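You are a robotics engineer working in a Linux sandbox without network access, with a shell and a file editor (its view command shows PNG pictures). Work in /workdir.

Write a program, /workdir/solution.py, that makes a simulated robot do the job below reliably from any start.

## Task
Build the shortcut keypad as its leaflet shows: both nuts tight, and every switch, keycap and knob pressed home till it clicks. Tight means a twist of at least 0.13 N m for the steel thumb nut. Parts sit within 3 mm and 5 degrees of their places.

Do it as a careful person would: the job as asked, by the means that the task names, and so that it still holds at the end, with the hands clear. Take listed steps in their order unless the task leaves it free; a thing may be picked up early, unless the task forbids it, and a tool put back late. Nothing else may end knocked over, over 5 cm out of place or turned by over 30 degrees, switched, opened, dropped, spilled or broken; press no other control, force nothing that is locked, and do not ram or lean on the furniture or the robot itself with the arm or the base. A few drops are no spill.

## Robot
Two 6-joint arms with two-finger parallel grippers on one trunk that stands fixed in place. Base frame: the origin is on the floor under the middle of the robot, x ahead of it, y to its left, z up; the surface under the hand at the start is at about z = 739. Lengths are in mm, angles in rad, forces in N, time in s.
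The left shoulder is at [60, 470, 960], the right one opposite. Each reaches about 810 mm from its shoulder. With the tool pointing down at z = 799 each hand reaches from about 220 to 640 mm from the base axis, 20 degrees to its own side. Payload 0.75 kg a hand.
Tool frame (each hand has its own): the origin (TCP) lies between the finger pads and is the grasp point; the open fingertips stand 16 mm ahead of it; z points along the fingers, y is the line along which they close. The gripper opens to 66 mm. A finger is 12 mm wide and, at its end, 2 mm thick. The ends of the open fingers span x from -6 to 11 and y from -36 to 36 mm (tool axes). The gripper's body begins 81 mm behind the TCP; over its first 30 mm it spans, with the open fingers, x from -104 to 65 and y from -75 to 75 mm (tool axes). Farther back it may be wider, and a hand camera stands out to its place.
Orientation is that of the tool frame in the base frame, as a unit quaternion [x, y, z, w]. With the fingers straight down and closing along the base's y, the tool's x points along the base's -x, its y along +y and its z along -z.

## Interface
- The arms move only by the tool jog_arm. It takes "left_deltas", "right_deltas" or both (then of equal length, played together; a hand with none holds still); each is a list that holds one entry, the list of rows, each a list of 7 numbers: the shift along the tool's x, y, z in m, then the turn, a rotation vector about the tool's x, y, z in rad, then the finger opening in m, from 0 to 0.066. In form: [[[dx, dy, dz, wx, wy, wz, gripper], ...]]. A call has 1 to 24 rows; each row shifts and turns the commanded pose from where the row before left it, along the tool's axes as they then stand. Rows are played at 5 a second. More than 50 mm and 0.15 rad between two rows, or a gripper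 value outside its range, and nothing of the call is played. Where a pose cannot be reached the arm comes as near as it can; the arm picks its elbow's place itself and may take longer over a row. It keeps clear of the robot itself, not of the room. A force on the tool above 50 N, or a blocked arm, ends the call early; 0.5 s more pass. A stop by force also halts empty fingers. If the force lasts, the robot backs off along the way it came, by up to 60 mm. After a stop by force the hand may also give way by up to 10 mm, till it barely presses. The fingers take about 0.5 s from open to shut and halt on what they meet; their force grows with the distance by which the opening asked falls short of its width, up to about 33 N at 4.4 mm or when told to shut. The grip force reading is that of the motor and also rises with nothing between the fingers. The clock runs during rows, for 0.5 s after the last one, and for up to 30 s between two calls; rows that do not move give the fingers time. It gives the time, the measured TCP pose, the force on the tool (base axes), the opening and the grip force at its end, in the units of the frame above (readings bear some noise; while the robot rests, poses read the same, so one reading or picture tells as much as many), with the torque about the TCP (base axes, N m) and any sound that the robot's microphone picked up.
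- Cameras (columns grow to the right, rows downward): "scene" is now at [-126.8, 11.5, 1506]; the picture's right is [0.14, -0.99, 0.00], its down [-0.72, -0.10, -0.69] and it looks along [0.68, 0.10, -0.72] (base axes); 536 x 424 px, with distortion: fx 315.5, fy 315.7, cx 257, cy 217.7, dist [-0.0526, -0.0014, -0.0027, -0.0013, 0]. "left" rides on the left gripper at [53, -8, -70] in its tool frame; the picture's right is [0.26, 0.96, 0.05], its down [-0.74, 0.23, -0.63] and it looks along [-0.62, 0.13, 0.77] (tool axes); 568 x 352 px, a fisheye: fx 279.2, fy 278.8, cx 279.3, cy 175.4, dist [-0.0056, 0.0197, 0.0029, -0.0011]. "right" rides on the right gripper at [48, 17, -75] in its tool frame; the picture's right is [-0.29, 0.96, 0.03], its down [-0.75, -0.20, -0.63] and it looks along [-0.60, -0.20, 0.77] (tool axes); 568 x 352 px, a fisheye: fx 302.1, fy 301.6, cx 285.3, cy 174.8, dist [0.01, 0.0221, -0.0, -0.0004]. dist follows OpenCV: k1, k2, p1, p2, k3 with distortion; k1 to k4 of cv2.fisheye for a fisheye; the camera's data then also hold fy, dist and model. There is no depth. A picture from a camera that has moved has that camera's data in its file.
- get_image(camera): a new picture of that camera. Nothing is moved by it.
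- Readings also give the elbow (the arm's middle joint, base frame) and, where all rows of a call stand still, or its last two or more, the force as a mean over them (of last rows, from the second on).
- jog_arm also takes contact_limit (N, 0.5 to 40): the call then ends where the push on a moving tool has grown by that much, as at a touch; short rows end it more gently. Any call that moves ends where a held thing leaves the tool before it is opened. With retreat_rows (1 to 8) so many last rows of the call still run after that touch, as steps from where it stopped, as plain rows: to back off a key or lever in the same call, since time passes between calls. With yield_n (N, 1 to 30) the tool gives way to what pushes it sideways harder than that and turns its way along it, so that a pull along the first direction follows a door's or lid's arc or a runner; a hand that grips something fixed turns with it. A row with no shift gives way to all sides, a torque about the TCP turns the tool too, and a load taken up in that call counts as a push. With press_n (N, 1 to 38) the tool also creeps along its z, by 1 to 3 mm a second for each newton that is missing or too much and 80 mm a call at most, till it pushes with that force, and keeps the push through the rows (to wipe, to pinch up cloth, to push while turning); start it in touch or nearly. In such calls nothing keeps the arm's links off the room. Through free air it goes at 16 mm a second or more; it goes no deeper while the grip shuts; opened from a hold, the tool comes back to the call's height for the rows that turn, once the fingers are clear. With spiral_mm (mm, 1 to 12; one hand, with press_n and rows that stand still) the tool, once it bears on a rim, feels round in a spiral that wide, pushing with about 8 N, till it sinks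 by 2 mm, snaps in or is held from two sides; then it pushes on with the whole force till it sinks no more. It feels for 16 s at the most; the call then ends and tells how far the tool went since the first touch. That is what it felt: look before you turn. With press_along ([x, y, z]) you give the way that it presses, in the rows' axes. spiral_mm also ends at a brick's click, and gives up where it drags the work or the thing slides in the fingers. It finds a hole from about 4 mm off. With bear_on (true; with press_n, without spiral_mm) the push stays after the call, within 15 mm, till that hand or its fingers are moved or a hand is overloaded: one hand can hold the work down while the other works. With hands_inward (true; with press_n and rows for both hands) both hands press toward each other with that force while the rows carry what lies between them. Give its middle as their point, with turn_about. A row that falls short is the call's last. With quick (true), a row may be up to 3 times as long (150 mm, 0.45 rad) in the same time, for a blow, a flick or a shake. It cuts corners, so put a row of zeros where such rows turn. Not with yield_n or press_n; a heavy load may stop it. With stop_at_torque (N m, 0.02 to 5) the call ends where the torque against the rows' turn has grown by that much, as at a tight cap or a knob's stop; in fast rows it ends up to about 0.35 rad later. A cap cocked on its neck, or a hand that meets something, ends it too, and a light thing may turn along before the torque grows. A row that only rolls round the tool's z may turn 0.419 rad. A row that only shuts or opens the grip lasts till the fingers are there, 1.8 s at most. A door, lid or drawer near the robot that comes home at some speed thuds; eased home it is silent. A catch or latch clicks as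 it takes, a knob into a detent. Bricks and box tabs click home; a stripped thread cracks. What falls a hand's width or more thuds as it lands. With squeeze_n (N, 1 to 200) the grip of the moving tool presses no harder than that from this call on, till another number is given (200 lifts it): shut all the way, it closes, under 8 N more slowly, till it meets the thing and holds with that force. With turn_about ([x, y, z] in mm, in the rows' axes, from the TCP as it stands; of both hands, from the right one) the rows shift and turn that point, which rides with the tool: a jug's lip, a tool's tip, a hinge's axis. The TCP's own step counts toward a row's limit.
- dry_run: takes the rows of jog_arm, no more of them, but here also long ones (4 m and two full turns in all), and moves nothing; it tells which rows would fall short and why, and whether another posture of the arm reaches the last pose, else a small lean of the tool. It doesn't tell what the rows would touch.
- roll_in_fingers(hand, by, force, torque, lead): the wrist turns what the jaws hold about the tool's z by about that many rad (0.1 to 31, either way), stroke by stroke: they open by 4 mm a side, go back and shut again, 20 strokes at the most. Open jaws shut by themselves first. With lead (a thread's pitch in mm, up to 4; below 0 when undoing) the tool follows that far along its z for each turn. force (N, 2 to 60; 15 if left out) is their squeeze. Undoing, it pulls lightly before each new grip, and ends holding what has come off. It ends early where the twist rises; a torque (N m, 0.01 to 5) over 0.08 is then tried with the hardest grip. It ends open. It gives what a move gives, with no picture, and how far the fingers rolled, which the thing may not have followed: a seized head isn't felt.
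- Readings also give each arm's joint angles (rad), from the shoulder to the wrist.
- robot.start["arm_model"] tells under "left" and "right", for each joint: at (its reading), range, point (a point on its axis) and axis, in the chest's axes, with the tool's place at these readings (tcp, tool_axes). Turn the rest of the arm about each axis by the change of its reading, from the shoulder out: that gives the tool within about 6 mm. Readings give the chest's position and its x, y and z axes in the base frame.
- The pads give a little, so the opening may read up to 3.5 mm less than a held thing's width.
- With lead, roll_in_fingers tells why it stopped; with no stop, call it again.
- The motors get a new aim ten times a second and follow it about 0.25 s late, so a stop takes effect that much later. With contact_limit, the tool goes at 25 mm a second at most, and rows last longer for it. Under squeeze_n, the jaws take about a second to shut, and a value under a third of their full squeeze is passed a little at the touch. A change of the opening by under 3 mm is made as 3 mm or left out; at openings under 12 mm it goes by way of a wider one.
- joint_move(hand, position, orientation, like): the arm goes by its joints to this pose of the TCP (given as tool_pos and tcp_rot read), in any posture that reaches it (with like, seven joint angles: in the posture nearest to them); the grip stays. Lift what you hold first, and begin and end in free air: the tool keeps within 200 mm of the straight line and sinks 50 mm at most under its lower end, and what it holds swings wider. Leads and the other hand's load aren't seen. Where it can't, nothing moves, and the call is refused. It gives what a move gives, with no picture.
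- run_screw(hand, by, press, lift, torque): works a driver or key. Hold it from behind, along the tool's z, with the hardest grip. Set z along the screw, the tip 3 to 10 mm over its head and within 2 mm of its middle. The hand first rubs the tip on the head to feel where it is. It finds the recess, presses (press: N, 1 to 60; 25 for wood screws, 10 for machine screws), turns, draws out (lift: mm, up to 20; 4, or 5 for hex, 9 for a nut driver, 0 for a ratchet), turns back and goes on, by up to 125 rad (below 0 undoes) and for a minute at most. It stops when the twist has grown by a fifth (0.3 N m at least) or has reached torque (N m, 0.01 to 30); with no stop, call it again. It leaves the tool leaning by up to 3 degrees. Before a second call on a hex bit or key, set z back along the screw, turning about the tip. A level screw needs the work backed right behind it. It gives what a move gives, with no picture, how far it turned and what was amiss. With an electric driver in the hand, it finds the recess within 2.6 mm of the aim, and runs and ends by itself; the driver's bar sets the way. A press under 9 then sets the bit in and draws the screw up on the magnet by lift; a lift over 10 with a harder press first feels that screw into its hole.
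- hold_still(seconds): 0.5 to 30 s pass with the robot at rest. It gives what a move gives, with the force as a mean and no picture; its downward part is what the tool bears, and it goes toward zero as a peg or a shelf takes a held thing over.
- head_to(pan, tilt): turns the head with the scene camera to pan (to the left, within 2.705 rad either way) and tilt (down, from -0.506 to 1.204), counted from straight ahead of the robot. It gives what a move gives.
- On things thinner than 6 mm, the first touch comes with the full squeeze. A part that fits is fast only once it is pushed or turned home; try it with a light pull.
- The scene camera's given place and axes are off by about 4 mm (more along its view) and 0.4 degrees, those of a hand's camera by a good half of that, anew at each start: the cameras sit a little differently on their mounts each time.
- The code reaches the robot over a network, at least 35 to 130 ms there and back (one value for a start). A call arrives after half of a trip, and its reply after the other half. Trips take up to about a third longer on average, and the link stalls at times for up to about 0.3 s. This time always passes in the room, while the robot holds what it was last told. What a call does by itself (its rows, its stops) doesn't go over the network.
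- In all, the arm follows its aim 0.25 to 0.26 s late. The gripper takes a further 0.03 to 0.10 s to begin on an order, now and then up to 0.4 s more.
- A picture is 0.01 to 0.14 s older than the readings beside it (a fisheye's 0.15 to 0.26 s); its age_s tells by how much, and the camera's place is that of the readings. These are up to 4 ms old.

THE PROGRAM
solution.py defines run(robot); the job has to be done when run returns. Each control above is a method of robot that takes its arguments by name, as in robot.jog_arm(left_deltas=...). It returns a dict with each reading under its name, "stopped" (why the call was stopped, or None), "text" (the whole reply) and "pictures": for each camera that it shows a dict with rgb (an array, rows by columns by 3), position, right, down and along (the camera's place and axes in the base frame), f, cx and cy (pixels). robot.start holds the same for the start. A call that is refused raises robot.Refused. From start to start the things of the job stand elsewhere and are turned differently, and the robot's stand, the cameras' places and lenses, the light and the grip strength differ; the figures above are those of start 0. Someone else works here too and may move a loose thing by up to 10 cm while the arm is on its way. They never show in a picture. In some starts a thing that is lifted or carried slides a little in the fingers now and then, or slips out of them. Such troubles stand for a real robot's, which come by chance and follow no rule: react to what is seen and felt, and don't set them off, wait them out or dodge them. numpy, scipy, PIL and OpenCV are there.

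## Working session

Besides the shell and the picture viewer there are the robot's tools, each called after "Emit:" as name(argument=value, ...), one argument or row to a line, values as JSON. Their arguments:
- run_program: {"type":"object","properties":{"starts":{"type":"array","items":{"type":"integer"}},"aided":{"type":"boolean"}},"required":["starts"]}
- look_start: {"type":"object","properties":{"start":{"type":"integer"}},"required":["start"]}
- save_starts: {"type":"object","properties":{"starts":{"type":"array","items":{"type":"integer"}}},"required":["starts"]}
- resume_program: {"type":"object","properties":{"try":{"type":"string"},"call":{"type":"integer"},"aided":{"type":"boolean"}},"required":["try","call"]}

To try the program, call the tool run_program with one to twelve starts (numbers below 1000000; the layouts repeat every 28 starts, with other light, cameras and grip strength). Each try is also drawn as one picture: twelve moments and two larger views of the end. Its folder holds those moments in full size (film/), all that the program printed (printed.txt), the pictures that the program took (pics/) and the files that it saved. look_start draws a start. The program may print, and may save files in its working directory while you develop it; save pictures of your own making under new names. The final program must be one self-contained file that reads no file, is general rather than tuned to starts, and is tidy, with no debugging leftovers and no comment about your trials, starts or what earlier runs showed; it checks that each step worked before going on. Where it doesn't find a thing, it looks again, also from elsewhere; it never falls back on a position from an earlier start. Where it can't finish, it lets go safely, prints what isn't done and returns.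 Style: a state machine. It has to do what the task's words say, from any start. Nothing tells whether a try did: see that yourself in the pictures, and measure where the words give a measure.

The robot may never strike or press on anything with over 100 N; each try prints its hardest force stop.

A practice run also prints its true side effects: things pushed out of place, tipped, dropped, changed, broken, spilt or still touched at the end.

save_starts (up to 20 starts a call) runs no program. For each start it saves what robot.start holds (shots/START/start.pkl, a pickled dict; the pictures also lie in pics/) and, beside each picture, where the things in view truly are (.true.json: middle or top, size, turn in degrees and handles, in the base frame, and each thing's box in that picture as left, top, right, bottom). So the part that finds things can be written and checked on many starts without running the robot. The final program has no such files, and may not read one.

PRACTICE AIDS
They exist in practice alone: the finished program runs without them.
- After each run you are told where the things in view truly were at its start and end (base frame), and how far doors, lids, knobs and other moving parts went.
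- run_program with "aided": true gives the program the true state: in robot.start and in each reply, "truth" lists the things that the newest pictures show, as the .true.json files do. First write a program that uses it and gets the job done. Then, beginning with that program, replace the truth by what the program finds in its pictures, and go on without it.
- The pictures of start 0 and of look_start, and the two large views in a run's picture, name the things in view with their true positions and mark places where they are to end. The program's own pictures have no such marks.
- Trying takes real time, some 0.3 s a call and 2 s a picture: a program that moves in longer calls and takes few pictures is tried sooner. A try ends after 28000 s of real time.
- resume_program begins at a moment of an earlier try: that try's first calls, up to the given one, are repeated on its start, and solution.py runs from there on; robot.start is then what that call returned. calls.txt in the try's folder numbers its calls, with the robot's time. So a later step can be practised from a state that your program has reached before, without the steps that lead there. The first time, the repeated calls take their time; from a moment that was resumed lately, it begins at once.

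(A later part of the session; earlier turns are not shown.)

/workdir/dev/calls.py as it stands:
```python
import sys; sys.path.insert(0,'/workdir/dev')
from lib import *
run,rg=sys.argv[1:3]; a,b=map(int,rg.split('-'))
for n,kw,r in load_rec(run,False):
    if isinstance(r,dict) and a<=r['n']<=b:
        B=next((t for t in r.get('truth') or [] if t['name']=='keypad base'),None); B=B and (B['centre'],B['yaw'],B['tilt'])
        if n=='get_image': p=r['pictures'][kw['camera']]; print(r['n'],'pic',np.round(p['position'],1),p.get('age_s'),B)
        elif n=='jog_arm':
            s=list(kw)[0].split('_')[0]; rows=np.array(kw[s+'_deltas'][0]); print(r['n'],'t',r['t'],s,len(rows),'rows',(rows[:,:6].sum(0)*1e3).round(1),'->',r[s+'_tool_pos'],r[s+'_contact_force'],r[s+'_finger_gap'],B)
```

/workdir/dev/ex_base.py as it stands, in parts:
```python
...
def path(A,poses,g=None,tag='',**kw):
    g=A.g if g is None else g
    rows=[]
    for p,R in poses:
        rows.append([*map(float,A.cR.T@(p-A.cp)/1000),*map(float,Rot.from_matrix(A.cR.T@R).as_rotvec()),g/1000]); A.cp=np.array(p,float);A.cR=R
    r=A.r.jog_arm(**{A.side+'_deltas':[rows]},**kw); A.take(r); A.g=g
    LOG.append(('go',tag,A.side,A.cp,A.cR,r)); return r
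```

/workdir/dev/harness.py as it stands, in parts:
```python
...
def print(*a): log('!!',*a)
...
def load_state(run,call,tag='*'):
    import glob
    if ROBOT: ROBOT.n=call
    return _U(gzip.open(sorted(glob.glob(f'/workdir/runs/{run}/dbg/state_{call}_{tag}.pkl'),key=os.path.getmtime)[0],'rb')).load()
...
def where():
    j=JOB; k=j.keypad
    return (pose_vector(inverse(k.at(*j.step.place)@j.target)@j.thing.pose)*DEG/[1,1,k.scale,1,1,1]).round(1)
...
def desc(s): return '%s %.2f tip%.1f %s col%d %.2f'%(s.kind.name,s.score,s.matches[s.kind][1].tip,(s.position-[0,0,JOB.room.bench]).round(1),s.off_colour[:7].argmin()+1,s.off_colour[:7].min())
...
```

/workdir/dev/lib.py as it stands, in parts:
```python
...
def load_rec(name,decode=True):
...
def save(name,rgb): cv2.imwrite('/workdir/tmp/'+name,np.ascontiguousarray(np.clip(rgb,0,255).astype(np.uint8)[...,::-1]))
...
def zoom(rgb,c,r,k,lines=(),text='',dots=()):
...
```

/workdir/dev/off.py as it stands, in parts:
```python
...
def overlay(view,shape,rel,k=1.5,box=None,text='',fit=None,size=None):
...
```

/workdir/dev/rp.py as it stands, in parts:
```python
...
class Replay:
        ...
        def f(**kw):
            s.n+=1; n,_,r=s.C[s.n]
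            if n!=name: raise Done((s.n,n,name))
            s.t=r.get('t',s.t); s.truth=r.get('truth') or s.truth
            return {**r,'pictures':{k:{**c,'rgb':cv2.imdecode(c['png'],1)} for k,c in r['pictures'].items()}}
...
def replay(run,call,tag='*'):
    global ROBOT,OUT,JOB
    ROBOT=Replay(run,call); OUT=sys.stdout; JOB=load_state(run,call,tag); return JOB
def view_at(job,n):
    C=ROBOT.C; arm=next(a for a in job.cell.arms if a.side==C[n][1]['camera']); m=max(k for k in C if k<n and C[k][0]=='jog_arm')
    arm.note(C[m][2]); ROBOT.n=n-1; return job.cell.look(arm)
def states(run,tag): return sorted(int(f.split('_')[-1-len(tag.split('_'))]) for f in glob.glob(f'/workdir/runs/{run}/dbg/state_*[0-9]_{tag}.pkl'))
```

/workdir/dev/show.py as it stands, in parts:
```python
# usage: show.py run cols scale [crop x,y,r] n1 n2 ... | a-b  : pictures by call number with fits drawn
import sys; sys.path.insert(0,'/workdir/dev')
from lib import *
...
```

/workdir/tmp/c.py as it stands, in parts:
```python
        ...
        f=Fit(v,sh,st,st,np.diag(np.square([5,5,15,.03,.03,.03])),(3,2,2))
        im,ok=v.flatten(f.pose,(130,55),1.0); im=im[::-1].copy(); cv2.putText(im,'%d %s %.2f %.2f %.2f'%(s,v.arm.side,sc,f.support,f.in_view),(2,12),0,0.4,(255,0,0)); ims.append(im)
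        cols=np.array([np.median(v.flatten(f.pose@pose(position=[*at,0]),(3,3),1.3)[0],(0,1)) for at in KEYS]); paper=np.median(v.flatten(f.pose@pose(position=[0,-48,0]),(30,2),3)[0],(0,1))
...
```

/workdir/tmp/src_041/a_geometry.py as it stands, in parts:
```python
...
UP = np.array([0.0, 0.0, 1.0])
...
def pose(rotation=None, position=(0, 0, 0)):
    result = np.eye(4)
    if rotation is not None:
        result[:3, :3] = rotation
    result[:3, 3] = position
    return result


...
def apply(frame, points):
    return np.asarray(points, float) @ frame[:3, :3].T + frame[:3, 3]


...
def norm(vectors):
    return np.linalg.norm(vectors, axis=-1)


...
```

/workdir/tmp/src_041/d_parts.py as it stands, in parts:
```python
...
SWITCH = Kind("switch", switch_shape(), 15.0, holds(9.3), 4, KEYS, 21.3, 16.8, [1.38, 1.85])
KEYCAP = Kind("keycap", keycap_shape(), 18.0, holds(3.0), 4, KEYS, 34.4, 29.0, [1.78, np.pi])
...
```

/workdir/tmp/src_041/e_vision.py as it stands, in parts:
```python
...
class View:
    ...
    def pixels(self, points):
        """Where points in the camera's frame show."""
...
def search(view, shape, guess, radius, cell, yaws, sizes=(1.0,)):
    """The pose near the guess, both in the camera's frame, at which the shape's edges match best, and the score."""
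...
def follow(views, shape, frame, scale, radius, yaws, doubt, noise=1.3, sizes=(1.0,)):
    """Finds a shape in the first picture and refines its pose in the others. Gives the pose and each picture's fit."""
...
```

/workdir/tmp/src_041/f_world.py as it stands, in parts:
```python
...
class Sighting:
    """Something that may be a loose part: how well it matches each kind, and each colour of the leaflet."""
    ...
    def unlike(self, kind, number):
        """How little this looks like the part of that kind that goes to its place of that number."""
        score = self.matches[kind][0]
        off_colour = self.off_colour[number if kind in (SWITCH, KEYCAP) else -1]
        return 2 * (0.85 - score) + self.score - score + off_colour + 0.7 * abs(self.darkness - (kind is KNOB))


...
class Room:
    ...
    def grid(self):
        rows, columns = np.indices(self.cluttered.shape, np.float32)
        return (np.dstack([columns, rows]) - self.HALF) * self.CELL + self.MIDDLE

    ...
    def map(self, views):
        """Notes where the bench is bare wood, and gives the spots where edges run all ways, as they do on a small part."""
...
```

```bash
cd /workdir && cat > dev/w.sh <<'E'
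#!/bin/bash
# w.sh run from to [grep -v]
awk -v a=$2 -v b=$3 '$1>=a && $1<=b' /workdir/runs/$1/out.txt | sed 's/  */ /g; s/ cpu[0-9]*//; s/\[ /[/g; s/ t[0-9]* / /' | grep -v "${4:-CARRY\|PICK\|move }" | cut -c1-120
E
chmod +x dev/w.sh; dev/w.sh 042_start31 395 441; echo; dev/w.sh 042_start31 700 720; echo;  dev/w.sh 042_start31 872 890; echo; dev/w.sh 042_start31 992 1006; echo; dev/w.sh 042_start37 930 1060
```

```text
397 gap 13.5
398 SET_DOWN thumb nut 1
408 inspect thumb nut 0.73 tip0.0 [409.4 -152.2 -3.2] col7 0.12
408 FIND thumb nut 1
412 inspect thumb nut 0.75 tip0.0 [409.2 -152.4 -2.2] col7 0.12
412 PLAN right direct lean -0.00 at [410. -151. 743.] hind 0.00
420 gap 13.9
423 at [-1. 2.4 54.3 -0.1 -0.2 -0.1] None
425 at [-0.7 0.2 39.3 -0.2 0.8 0.1] None
425 SEAT thumb nut 1
428 fit keypad s0.62 v0.48 m3.4 [-0.9 -1.6 0.4 0. -0.1 -0.2]
428 at [0.9 0.3 28.1 0.2 0.8 0.1] None
428 START_THREAD thumb nut 1
431 CHECK thumb nut 1
435 sits [-0.6 1.3 29.6 1.1 -0.1 -0. ] None
435 !! thumb nut 1: it does not sit at its place
435 RECOVER thumb nut 1
441 !! SKIP thumb nut 1
441 MAKE_ROOM thumb nut 2
441 keypad [468. -14.] -> [468. -14.]
441 FIND thumb nut 2

700 inspect switch 0.74 tip0.0 [385.1 66.2 1.6] col1 0.07
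700 FIND switch 1
704 inspect switch 0.71 tip0.0 [385.1 66.3 0.7] col1 0.06
704 PLAN right direct lean 0.20 at [386. 67. 753.] hind 0.00
718 unsettled [2.68 4.59 6.13 -0. ]
718 !! switch 1: the hand does not get down to it
718 RECOVER switch 1

873 at [-0.7 0.5 29.3 -0.6 0.2 -0.4] None
873 SEAT switch 3
875 at [0.1 -0.1 19.1 -1. 0.4 -0.2] None
875 PRESS switch 3
876 press 8 [0.5 -0.1 19.4 -0.9 0.4 -0.2] [10.5, 10.8, 11.7]
877 press 16 [0.4 -0.3 19.3 -1. 0.5 -0.2] [14.3, 17.6, 17.3]
878 press 22 [0.4 -0.3 19.2 -0.9 0.4 -0.3] [14.2, 15.6, 21.7]
879 press 28 [0.4 -0.5 19.1 -1. 0.4 -0.5] [11.6, 13.8, 28.2]
880 press 33 [0.4 -0.6 19. -1.1 0.2 -0.8] [14.5, 15.8, 30.5]
881 press 0 [2. 1.7 26.7 -0.8 -0. -0.9] [-8.8, -9.8, 0.5]
883 CHECK switch 3
887 fit part s0.53 v1.00 m3.0 [1.9 -1.6 5. 0.2 1.3 0.1]
887 sits [1.7 -2. 22. 0.2 1.1 0.1] None
887 !! switch 3: it does not sit at its place
887 RECOVER switch 3

992 at [-0. 0. 19.5 -0.2 -0.3 0.1] None
992 PRESS switch 4
993 press 8 [-0.5 -0. 19.7 -0.3 -0.4 0. ] [-4.1, -6.0, 10.9]
994 press 16 [-0.4 -0. 19.5 -0.3 -0.5 0.1] [12.7, 18.5, 15.8]
995 press 22 [-0.5 -0.1 19.4 -0.5 -0.5 0.3] [9.1, 12.3, 21.2]
996 press 28 [-0.5 -0.2 19.3 -0.6 -0.6 0.3] [5.3, 6.2, 25.6]
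997 press 33 [-0.4 -0.2 19.2 -0.6 -0.6 0.3] [20.3, 26.0, 28.2]
998 press 0 [1. 2.5 24. 0. -1. 0.2] [5.8, 8.3, 0.3]
1000 CHECK switch 4
1004 fit part s0.59 v1.00 m3.4 [3.3 -0.6 4.2 0.2 1.2 0.1]
1004 sits [3. -1.5 21. 0.3 1.1 -0.2] None
1004 !! switch 4: it does not sit at its place
1004 RECOVER switch 4

931 sits [0.2 0.3 17.5 -0.2 0. 0.3] | yellow ke 421 33 z17 yaw-1 tilt0
931 FIND switch 4
936 inspect switch 0.88 tip0.0 [578.1 351. 0.4] col4 0.21
936 PLAN left direct lean -0.20 at [574. 357. 763.] hind 0.09
938 fit part s0.07 v0.98 m5.8 [7.4 -6.7 1.3 -0.1 -0. -1.5]
938 fit part s0.08 v1.00 m4.1 [10.1 5.2 1.4 0. -0. 0.6]
940 fit part s0.12 v0.76 m5.3 [11.7 -8.9 2.3 -0. -0. -0.5]
940 fit part s0.12 v0.76 m4.2 [11.9 -9.2 2.2 -0. -0. -1.2]
940 !! switch 4: it is no longer there
940 RECOVER switch 4
947 FIND switch 4
952 inspect thumb nut 0.12 tip0.0 [586.9 344.4 1.3] col2 0.16
952 SURVEY switch 4
1005 parts 12 of 108 missing ['switch 4'] worst 0.37 scale 0.931
1005 FIND switch 4
1005 SURVEY switch 4
1059 parts 13 of 133 missing [] worst 1.01 scale 0.931
1059 !! SKIP switch 4
1059 FIND switch 5
```

```bash
cd /workdir && cat > dev/where.py <<'E'
# where.py run : things whose true place jumps between pictures
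import sys; sys.path.insert(0,'/workdir/dev')
from lib import *
last=None; run,name=sys.argv[1:3]
for n,kw,r in load_rec(run,False):
    if isinstance(r,dict) and r.get('truth'):
        N=r['n']; s=[(t['name'],[int(v) for v in t['centre']],int(t['yaw']),int(t['tilt'])) for t in r['truth'] if name in t['name']]
        if s and (last is None or len(s)!=len(last) or max(np.abs(np.subtract(a[1],b[1])).max() for a,b in zip(s,last))>float((sys.argv+[8])[3])): print(N,s); last=s
print('last truth',N)
E
python3 dev/where.py 042_start37 'green key sw'; python3 dev/where.py 042_start31 'keypad base'; python3 dev/show.py 042_start31 2 1.3 875 885 887 992
```

```text
0 [('green key switch', [573, 353, 746], -147, 0)]
937 [('green key switch', [533, 384, 744], -138, 101)]
last truth 1440
0 [('keypad base', [469, -45, 740], 96, 0)]
last truth 142
[875, 885, 887, 992]
```

View /workdir/tmp/m.png

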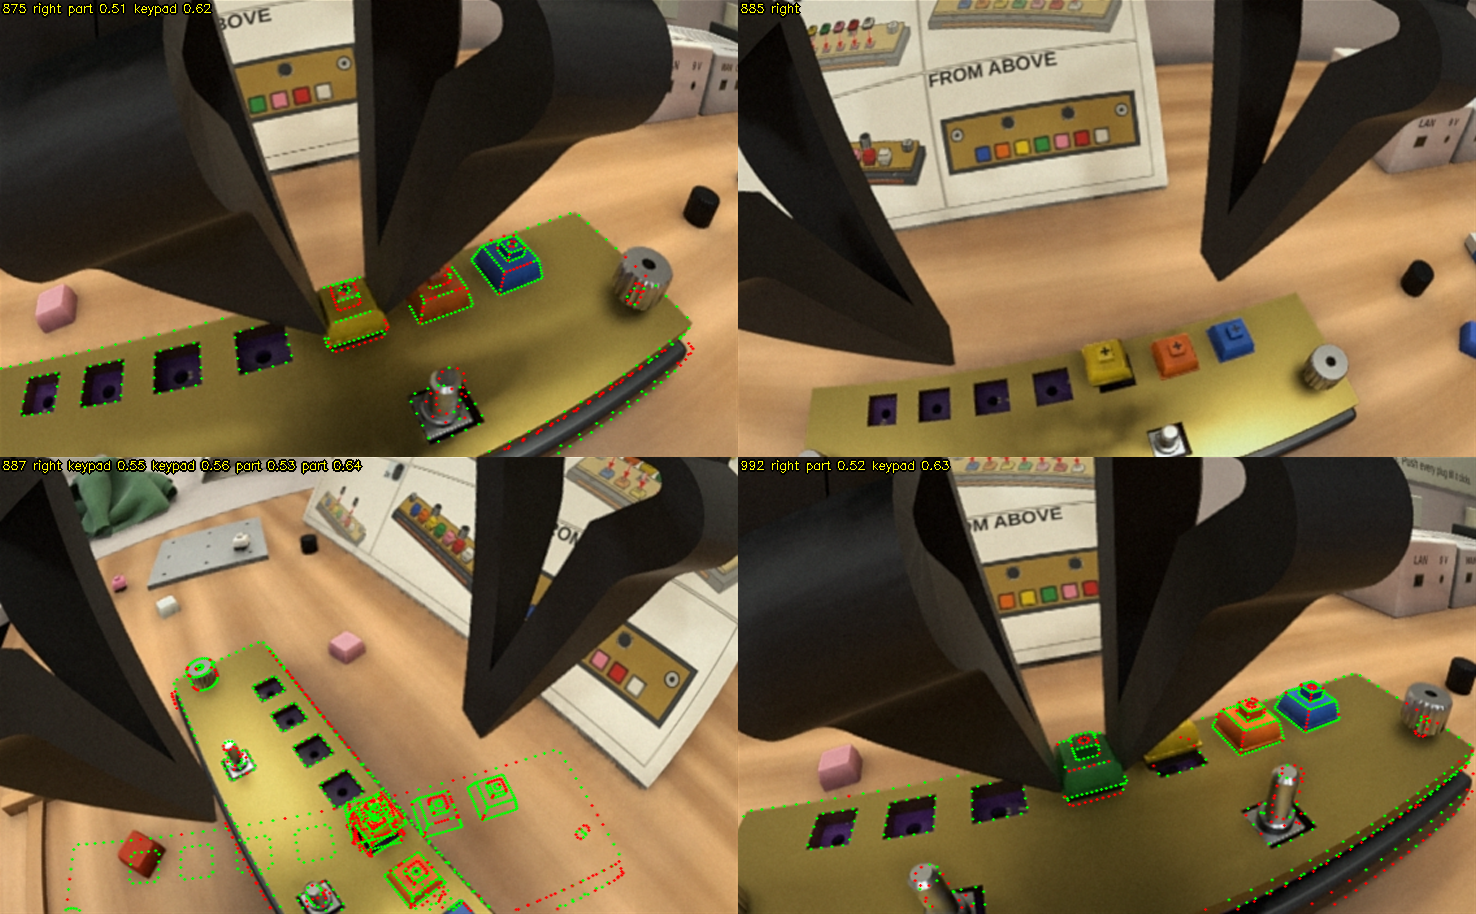

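```bash
cd /workdir && for s in 29 31 32 37; do echo == $s; awk '/PLAN/{p=$4" "$7} /PRESS/{printf "\n%s %s%s %s:",$1,$4,$5,p; on=1} /CHECK/{on=0} on&&/press/{gsub(/[][]/," "); printf " %s:%s",$4,$7} on&&/snap/{printf " SNAP"}' runs/042_start$s/out.txt; echo; done; python3 dev/calls.py 042_start31 874-882;  python3 dev/show.py 042_start37 2 1.0 934 938 950 952 plain
```

```text
== 29

885 switch1 left 0.00: 8:18.4 16:18.3 SNAP 22:17. 0:17.1
919 switch2 left 0.00: 8:19.5 16:19.5 22:19.4 SNAP 28:16.6 0:17.9
953 switch3 left -0.00: 8:17.7 SNAP 16:16.9 0:18.7
981 switch4 left -0.10: 8:17.7 16:17.7 22:17.5 SNAP 28:16.4 0:17.6
1011 switch5 left 0.20: 8:18.1 16:18.1 22:17.7 SNAP 28:16.5 0:18.8
1044 switch6 left -0.20: 8:19. 16:18.8 SNAP 22:17.9 0:18.4
1075 switch7 left -0.30: 8:18.1 16:17.9 SNAP 22:16.7 0:17.7
== 31

760 switch1 right -0.20: 8:20. 16:20. 22:19.9 28:19.8 33:19.8 0:20.1
807 switch2 right 0.20: 8:19.2 16:19.2 22:19.1 28:19. 33:19. 0:20.7
875 switch3 right 0.20: 8:19.4 16:19.3 22:19.2 28:19.1 33:19. 0:26.7
992 switch4 right 0.40: 8:19.7 16:19.5 22:19.4 28:19.3 33:19.2 0:24.
== 32

766 switch1 right 0.40: 8:18.6 16:18.2 SNAP 22:17.3 0:17.5
797 switch2 left 0.00: 8:19.6 16:19.4 22:19.1 28:18.6 33:18.5 0:20.7
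841 switch3 left 0.30: 8:17.8 SNAP 16:16.8 0:17.1
876 switch4 left 0.30: 8:18. 16:17.5 SNAP 22:15.7 0:16.5
904 switch5 left -0.20: 8:18.1 SNAP 16:16.9 0:17.2
934 switch6 left 0.40: 8:18.4 SNAP 16:17.3 0:17.6
970 switch7 right 0.10: SNAP 8:17.9 0:18.1
== 37

851 switch1 left -0.30: 8:19.5 16:19.2 22:19.3 28:19. 33:18.8 0:19.3
895 switch2 left 0.20: 8:19.3 16:18.9 SNAP 22:17.8 0:17.7
923 switch3 left 0.10: SNAP 8:17.7 0:17.6
1078 switch5 left -0.10: SNAP 8:17.7 0:17.7
1104 switch6 left 0.00: SNAP 8:17.3 0:17.2
1133 switch7 left -0.00: 8:18.7 SNAP 16:17.8 0:17.7
874 t 1353.4 right 11 rows [ 6.5 -3.9 15.6 17.4 12.7 -5.8] -> [479.1, -33.0, 770.8] [-10.5, -10.5, 4.8] 12.2 None
875 pic [418.9 -29.1 831.5] 0.212 None
876 t 1354.8 right 3 rows [ 8.1 -4.9 10.6 18.5 27.4 -5.2] -> [479.3, -32.9, 770.7] [10.5, 10.8, 11.7] 12.2 None
877 t 1356.0 right 3 rows [ 8.2 -5.3 12.9 20.4 26.2 -1.3] -> [479.3, -33.0, 770.6] [14.3, 17.6, 17.3] 12.2 None
878 t 1357.2 right 3 rows [ 6.3 -3.8 10.  18.  22.5 -1.6] -> [479.3, -33.1, 770.5] [14.2, 15.6, 21.7] 12.2 None
879 t 1358.3 right 3 rows [ 6.3 -4.  10.  15.1 18.8  0.7] -> [479.3, -33.2, 770.4] [11.6, 13.8, 28.2] 12.2 None
880 t 1359.6 right 3 rows [ 5.1 -3.2  8.4 15.8 16.9  2.8] -> [479.2, -33.3, 770.3] [14.5, 15.8, 30.5] 12.2 None
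881 t 1360.8 right 3 rows [ -40.3   23.6  -71.9 -110.  -140.6   14.7] -> [480.4, -31.0, 777.5] [-8.8, -9.8, 0.5] 12.2 None
882 t 1361.8 right 1 rows [0. 0. 0. 0. 0. 0.] -> [481.1, -30.2, 777.4] [6.7, 9.5, 0.2] 19.1 None
[938, 952]
```

View /workdir/tmp/m.png

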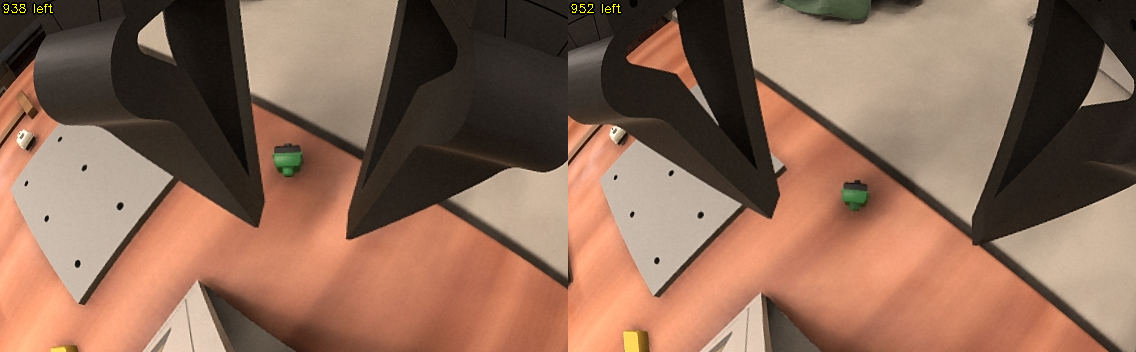

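```bash
cd /workdir && for s in 31 32 37; do awk '/PUSH_HOME/{printf "\n%s %s%s:",$1,$4,$5; on=1} /CHECK/{on=0} on&&/press/{gsub(/[][]/," "); printf " %s(%s)",$4,$13} on&&/snap/{printf " SNAP"}' runs/042_start$s/out.txt; done; echo; grep -B3 -A12 "PUSH_HOME" runs/042_start3[127]/out.txt | grep sits | cut -c1-130
cat > tmp/n.py <<'E'
exec(open('/workdir/dev/rp.py').read())
j=replay('042_start37',952,'SURVEY'); c=j.cell; P=np.array([536,382,c.room.bench])
views=[view_at(j,n) for n in range(953,1006) if ROBOT.C[n][0]=='get_image']
spots=c.room.map(views); print(len(spots),spots[norm(spots-P[:2])<30])
t=time.time(); s=Sighting(views,P,c.estimate.scale,c.palettes,True); print(time.time()-t,desc(s),{k.name:(round(m[0],2),m[1].tip) for k,m in s.matches.items()},s.off_colour,s.darkness,s.unlike(SWITCH,3))
vs=[view_at(j,n) for n in (938,940,949,952) if ROBOT.C[n][0]=='get_image']; ims=[]
for lie in SWITCH.lies[1:]:
  for v in vs:
    fr,(f,)=follow([v],lie.shape,pose(position=P+UP),c.estimate.scale,14,lie.yaws,[4,4,3.5,.003,.003,.15]); ims.append(overlay(v,lie.shape,f.pose,box=1.8,size=300,fit=f,text='%.2f %.2f'%(lie.tip,f.support)))
    if lie.tip>1.5: f.support=0; P_=f.points; ims.append(zoom(v.lens['rgb'],v.pixels(apply(f.pose,P_)).mean(0),30,5))
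save('m.png',grid(ims,4))
E
python3 tmp/n.py
```

```text
772 switch1: 8(12.4) 16(18.0) 22(18.2) 28(27.0) 33(33.9) SNAP 38(28.1) 0(2.0)
819 switch2: 8(10.3) SNAP 16(13.8) 0(-1.3)
809 switch2: 8(14.7) SNAP 16(20.2) 0(-1.8)
864 switch1: SNAP 8(12.2) 0(-0.7)
runs/042_start31/out.txt-772 t1210   sits [-0.6  0.3 20.3 -0.3  1.8 -0. ] None
runs/042_start31/out.txt-789 t1233   sits [-0.4  0.  17.9 -0.7 -0.1 -0.4] None
runs/042_start31/out.txt-819 t1271   sits [ 0.3 -0.3 19.4 -0.   0.8 -0.6] None
runs/042_start31/out.txt-831 t1288   sits [-0.1 -0.1 17.5 -1.2 -0.5 -0.1] None
runs/042_start32/out.txt-809 t1160   sits [ 0.1  0.4 17.9  0.9 -0.5  0.5] | orange ke 399 17 z19 yaw179 tilt0
runs/042_start32/out.txt-821 t1178   sits [ 0.   0.3 16.2 -0.5 -0.2 -0.2] | orange ke 399 16 z18 yaw179 tilt0
runs/042_start37/out.txt-864 t1202   sits [ 0.1  0.3 18.6 -0.3  0.1 -0. ] | blue key  422 -14 z18 yaw-1 tilt0
runs/042_start37/out.txt-875 t1218   sits [-0.1 -0.3 16.4 -0.4  0.1  0.5] | blue key  422 -14 z17 yaw0 tilt0
1005 t0 !! 160 [[532.5 377.5]]
1005 t0 !! 0.37615346908569336 switch 0.83 tip1.9 [538.4 380.8   1.8] col3 0.54 {'thumb nut': (np.float64(0.44), 1.57), 'switch': (np.float64(0.83), 1.85), 'keycap': (np.float64(0.44), 0), 'knob': (np.float64(0.49), 1.6)} [1.48 0.87 0.54 0.62 1.08 1.11 0.63 0.65] 1.0 1.3599154752253555
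```

View /workdir/tmp/m.png

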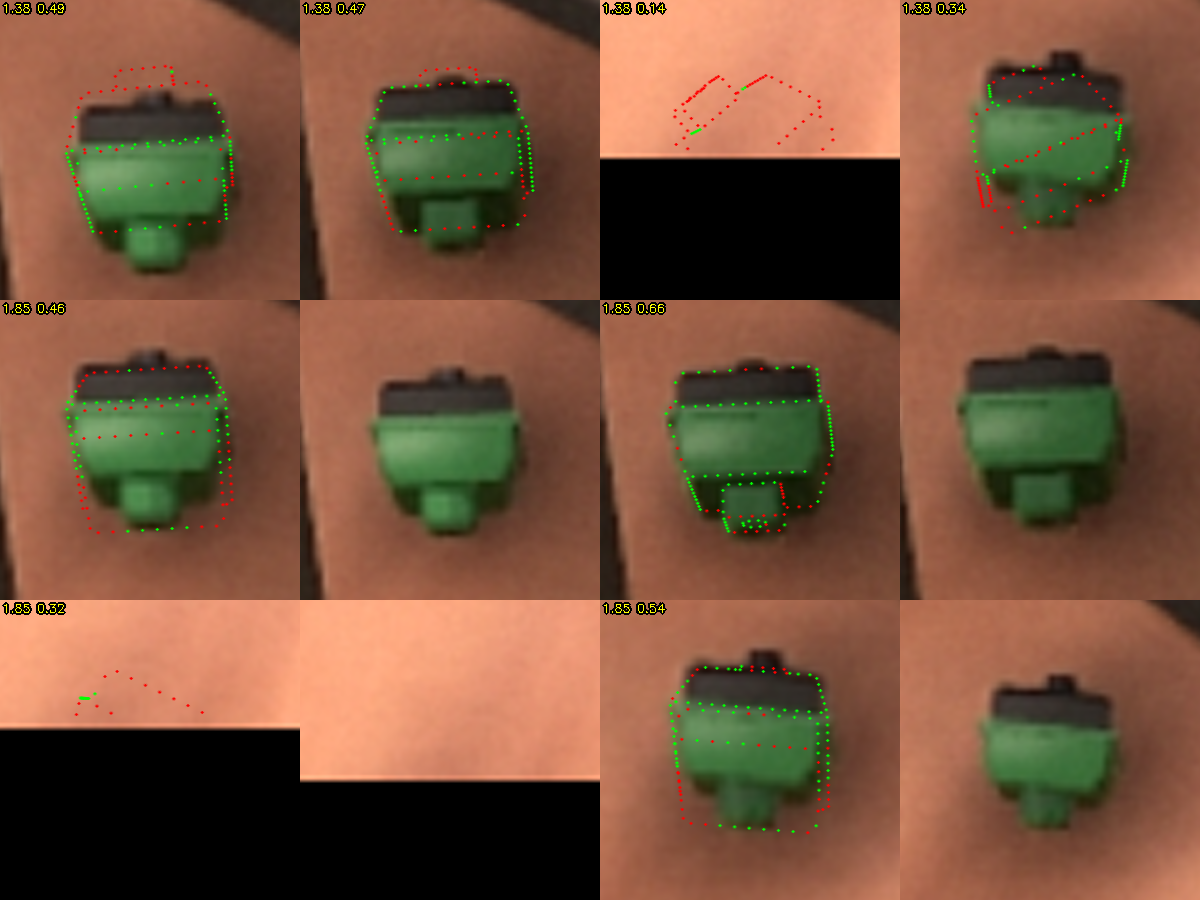

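```bash
cd /workdir && cat > dev/zb.py <<'E'
import re,sys,glob,numpy as np,collections
for d in sorted(glob.glob('/workdir/runs/'+sys.argv[1])):
    A=collections.defaultdict(list); sc=1
    for l in open(d+'/out.txt'):
        if m:=re.search(r'scale ([\d.]+)',l): sc=float(m[1])
        if m:=re.search(r'inspect ([a-z ]+) ([\d.]+) tip0.0 \[(.*?)\]',l):
            if float(m[2])>0.55: A['insp '+m[1][-6:]].append(float(m[3].split()[2])); A['score '+m[1][-6:]].append(float(m[2]))
        if m:=re.search(r' (CARRY|CHECK) ([a-z ]+?)( \d)? cpu',l): k=m[2][-6:]
        if m:=re.search(r' (at|sits) \[(.*?)\].*\|.* z(\d+) ',l): A[m[1]+' '+k].append(float(m[2].split()[2])*sc+0.9-int(m[3]))
    print(d[-8:],sc,'; '.join('%s %.2f'%(k,np.median(v)) for k,v in sorted(A.items())))
E
python3 dev/zb.py '042*'; cat > tmp/n.py <<'E'
exec(open('/workdir/dev/rp.py').read())
ims=[]
for run,call,ns in (('042_start32',1040,(1038,1040,1042,1044,1046,1050)),('042_start29',None,None),('042_start37',None,None)):
    if call is None:
        call=[n for n in states(run,'PLAN') if load_state(run,n,'PLAN').step.kind is KEYCAP]; 
        if not call: continue
        call=call[0]; ns=range(call-2,call+8)
    j=replay(run,call,'PLAN'); fr=j.sighting.matches[KEYCAP][2]; k=0
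    for n in ns:
        if ROBOT.C[n][0]=='get_image' and k<4:
            v=view_at(j,n); _,(f,)=follow([v],KEYCAP.shape,fr,j.keypad.scale,5,[0],[4,4,3.5,.003,.003,.15]); k+=1
            ims.append(overlay(v,KEYCAP.shape,f.pose,box=1.4,size=330,fit=f,text='%d %.2f'%(n,f.support)))
save('m.png',grid(ims,4))
E
python3 tmp/n.py; dev/w.sh 042_start37 1140 1300 | head -30; dev/w.sh 042_start32 109 170
```

```text
_start29 0.983 at  board 3.64; at  plate 2.66; at keycap 1.19; at mb nut 0.70; at switch 0.54; insp keycap 3.65; insp mb nut -2.65; insp switch 1.80; score keycap 0.76; score mb nut 0.77; score switch 0.78; sits  board 1.97; sits  plate 0.78; sits mb nut 0.33; sits switch 0.30
_start31 0.94 insp mb nut 0.50; insp switch 1.20; score mb nut 0.77; score switch 0.70
_start32 0.98 at  board 2.11; at  plate 3.34; at keycap 1.73; at mb nut -1.38; at switch 0.43; insp keycap 1.30; insp mb nut -4.00; insp switch 1.50; score keycap 0.62; score mb nut 0.80; score switch 0.78; sits  board 0.95; sits  plate 0.74; sits mb nut -0.46; sits switch 0.05
_start37 0.93 at  board 5.79; at  plate 3.35; at mb nut -0.97; at switch 0.50; insp keycap 2.60; insp knob 2.70; insp mb nut -1.80; insp switch 1.50; score keycap 0.68; score knob 0.58; score mb nut 0.76; score switch 0.81; sits  board 0.33; sits  plate 0.63; sits mb nut -0.17; sits switch 0.24
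1142 sits [0.2 0.4 17.9 -0.3 -0.2 -0.2] | white key 421 123 z17 yaw89 tilt0
1142 FIND keycap 1
1147 inspect keycap 0.74 tip3.1 [439.8 -114. -2.5] col1 0.03
1147 PLAN right via [351. -294.] lean -0.60 at [429. -109. 752.] hind 0.00
1159 unsettled [-0.61 -0.79 -2.07 -0. ]
1160 gap 15.9
1161 SET_DOWN keycap 1
1171 inspect keycap 0.75 tip3.1 [357.7 -304.8 1. ] col1 0.04
1171 FIND keycap 1
1175 inspect keycap 0.73 tip3.1 [358. -305.1 1.2] col1 0.03
1175 PLAN right via [351. -294.] lean -0.70 at [369. -299. 754.] hind 0.00
1182 gap 16.2
1183 SET_DOWN keycap 1
1194 inspect keycap 0.55 tip1.8 [348.4 -289. 3.7] col1 0.03
1194 FIND keycap 1
1198 inspect switch 0.49 tip0.0 [581.8 -343.2 4. ] col7 0.09
1202 inspect knob 0.47 tip1.6 [524.7 -274.2 -3.7] col1 0.04
1202 SURVEY keycap 1
1253 parts 9 of 161 missing [] worst 0.55 scale 0.930
1253 FIND keycap 1
1258 inspect keycap 0.63 tip1.8 [347.5 -288.5 2. ] col1 0.04
1258 PLAN right via [390. -388.] lean 0.70 at [344. -282. 762.] hind 0.03
1268 gap 16.2
1269 SET_DOWN keycap 1
1280 inspect keycap 0.76 tip3.1 [390.7 -390. -5.4] col1 0.04
1280 !! SKIP keycap 1
1280 FIND keycap 2
1284 inspect keycap 0.67 tip3.1 [336.8 -218.7 0.5] col2 0.09
1284 PLAN right via [321. 83.] lean -0.70 at [350. -217. 754.] hind 0.00
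1291 gap 15.9
109 gap 16.7
110 SET_DOWN keycap 1
120 inspect keycap 0.68 tip3.1 [431.3 -336.3 -3.1] col1 0.08
120 MAKE_ROOM circuit board
120 keypad [477. -84.] -> [427. -24.]
120 FIND keycap 3
124 inspect knob 0.75 tip1.6 [383.2 -150.3 -0.9] col3 0.07
124 PLAN right via [492. -373.] lean -0.40 at [392. -157. 746.] hind 2.48
131 !! keycap 3: the hand does not get down to it
131 RECOVER keycap 3
137 MAKE_ROOM circuit board
137 keypad [477. -84.] -> [427. -24.]
137 FIND keycap 3
141 inspect knob 0.68 tip1.6 [383.1 -150.9 1. ] col3 0.06
141 PLAN right via [492. -373.] lean -0.40 at [377. -144. 746.] hind 2.06
147 !! keycap 3: the hand does not get down to it
147 RECOVER keycap 3
153 MAKE_ROOM circuit board
153 keypad [477. -84.] -> [427. -24.]
153 FIND keycap 3
157 inspect knob 0.63 tip1.6 [383.3 -150.5 1.5] col3 0.06
157 PLAN right via [492. -373.] lean -0.40 at [391. -142. 748.] hind 0.70
163 !! keycap 3: the hand does not get down to it
163 RECOVER keycap 3
169 !! SKIP keycap 3
169 MAKE_ROOM circuit board
169 keypad [477. -84.] -> [427. -24.]
169 SLIDE circuit board
```

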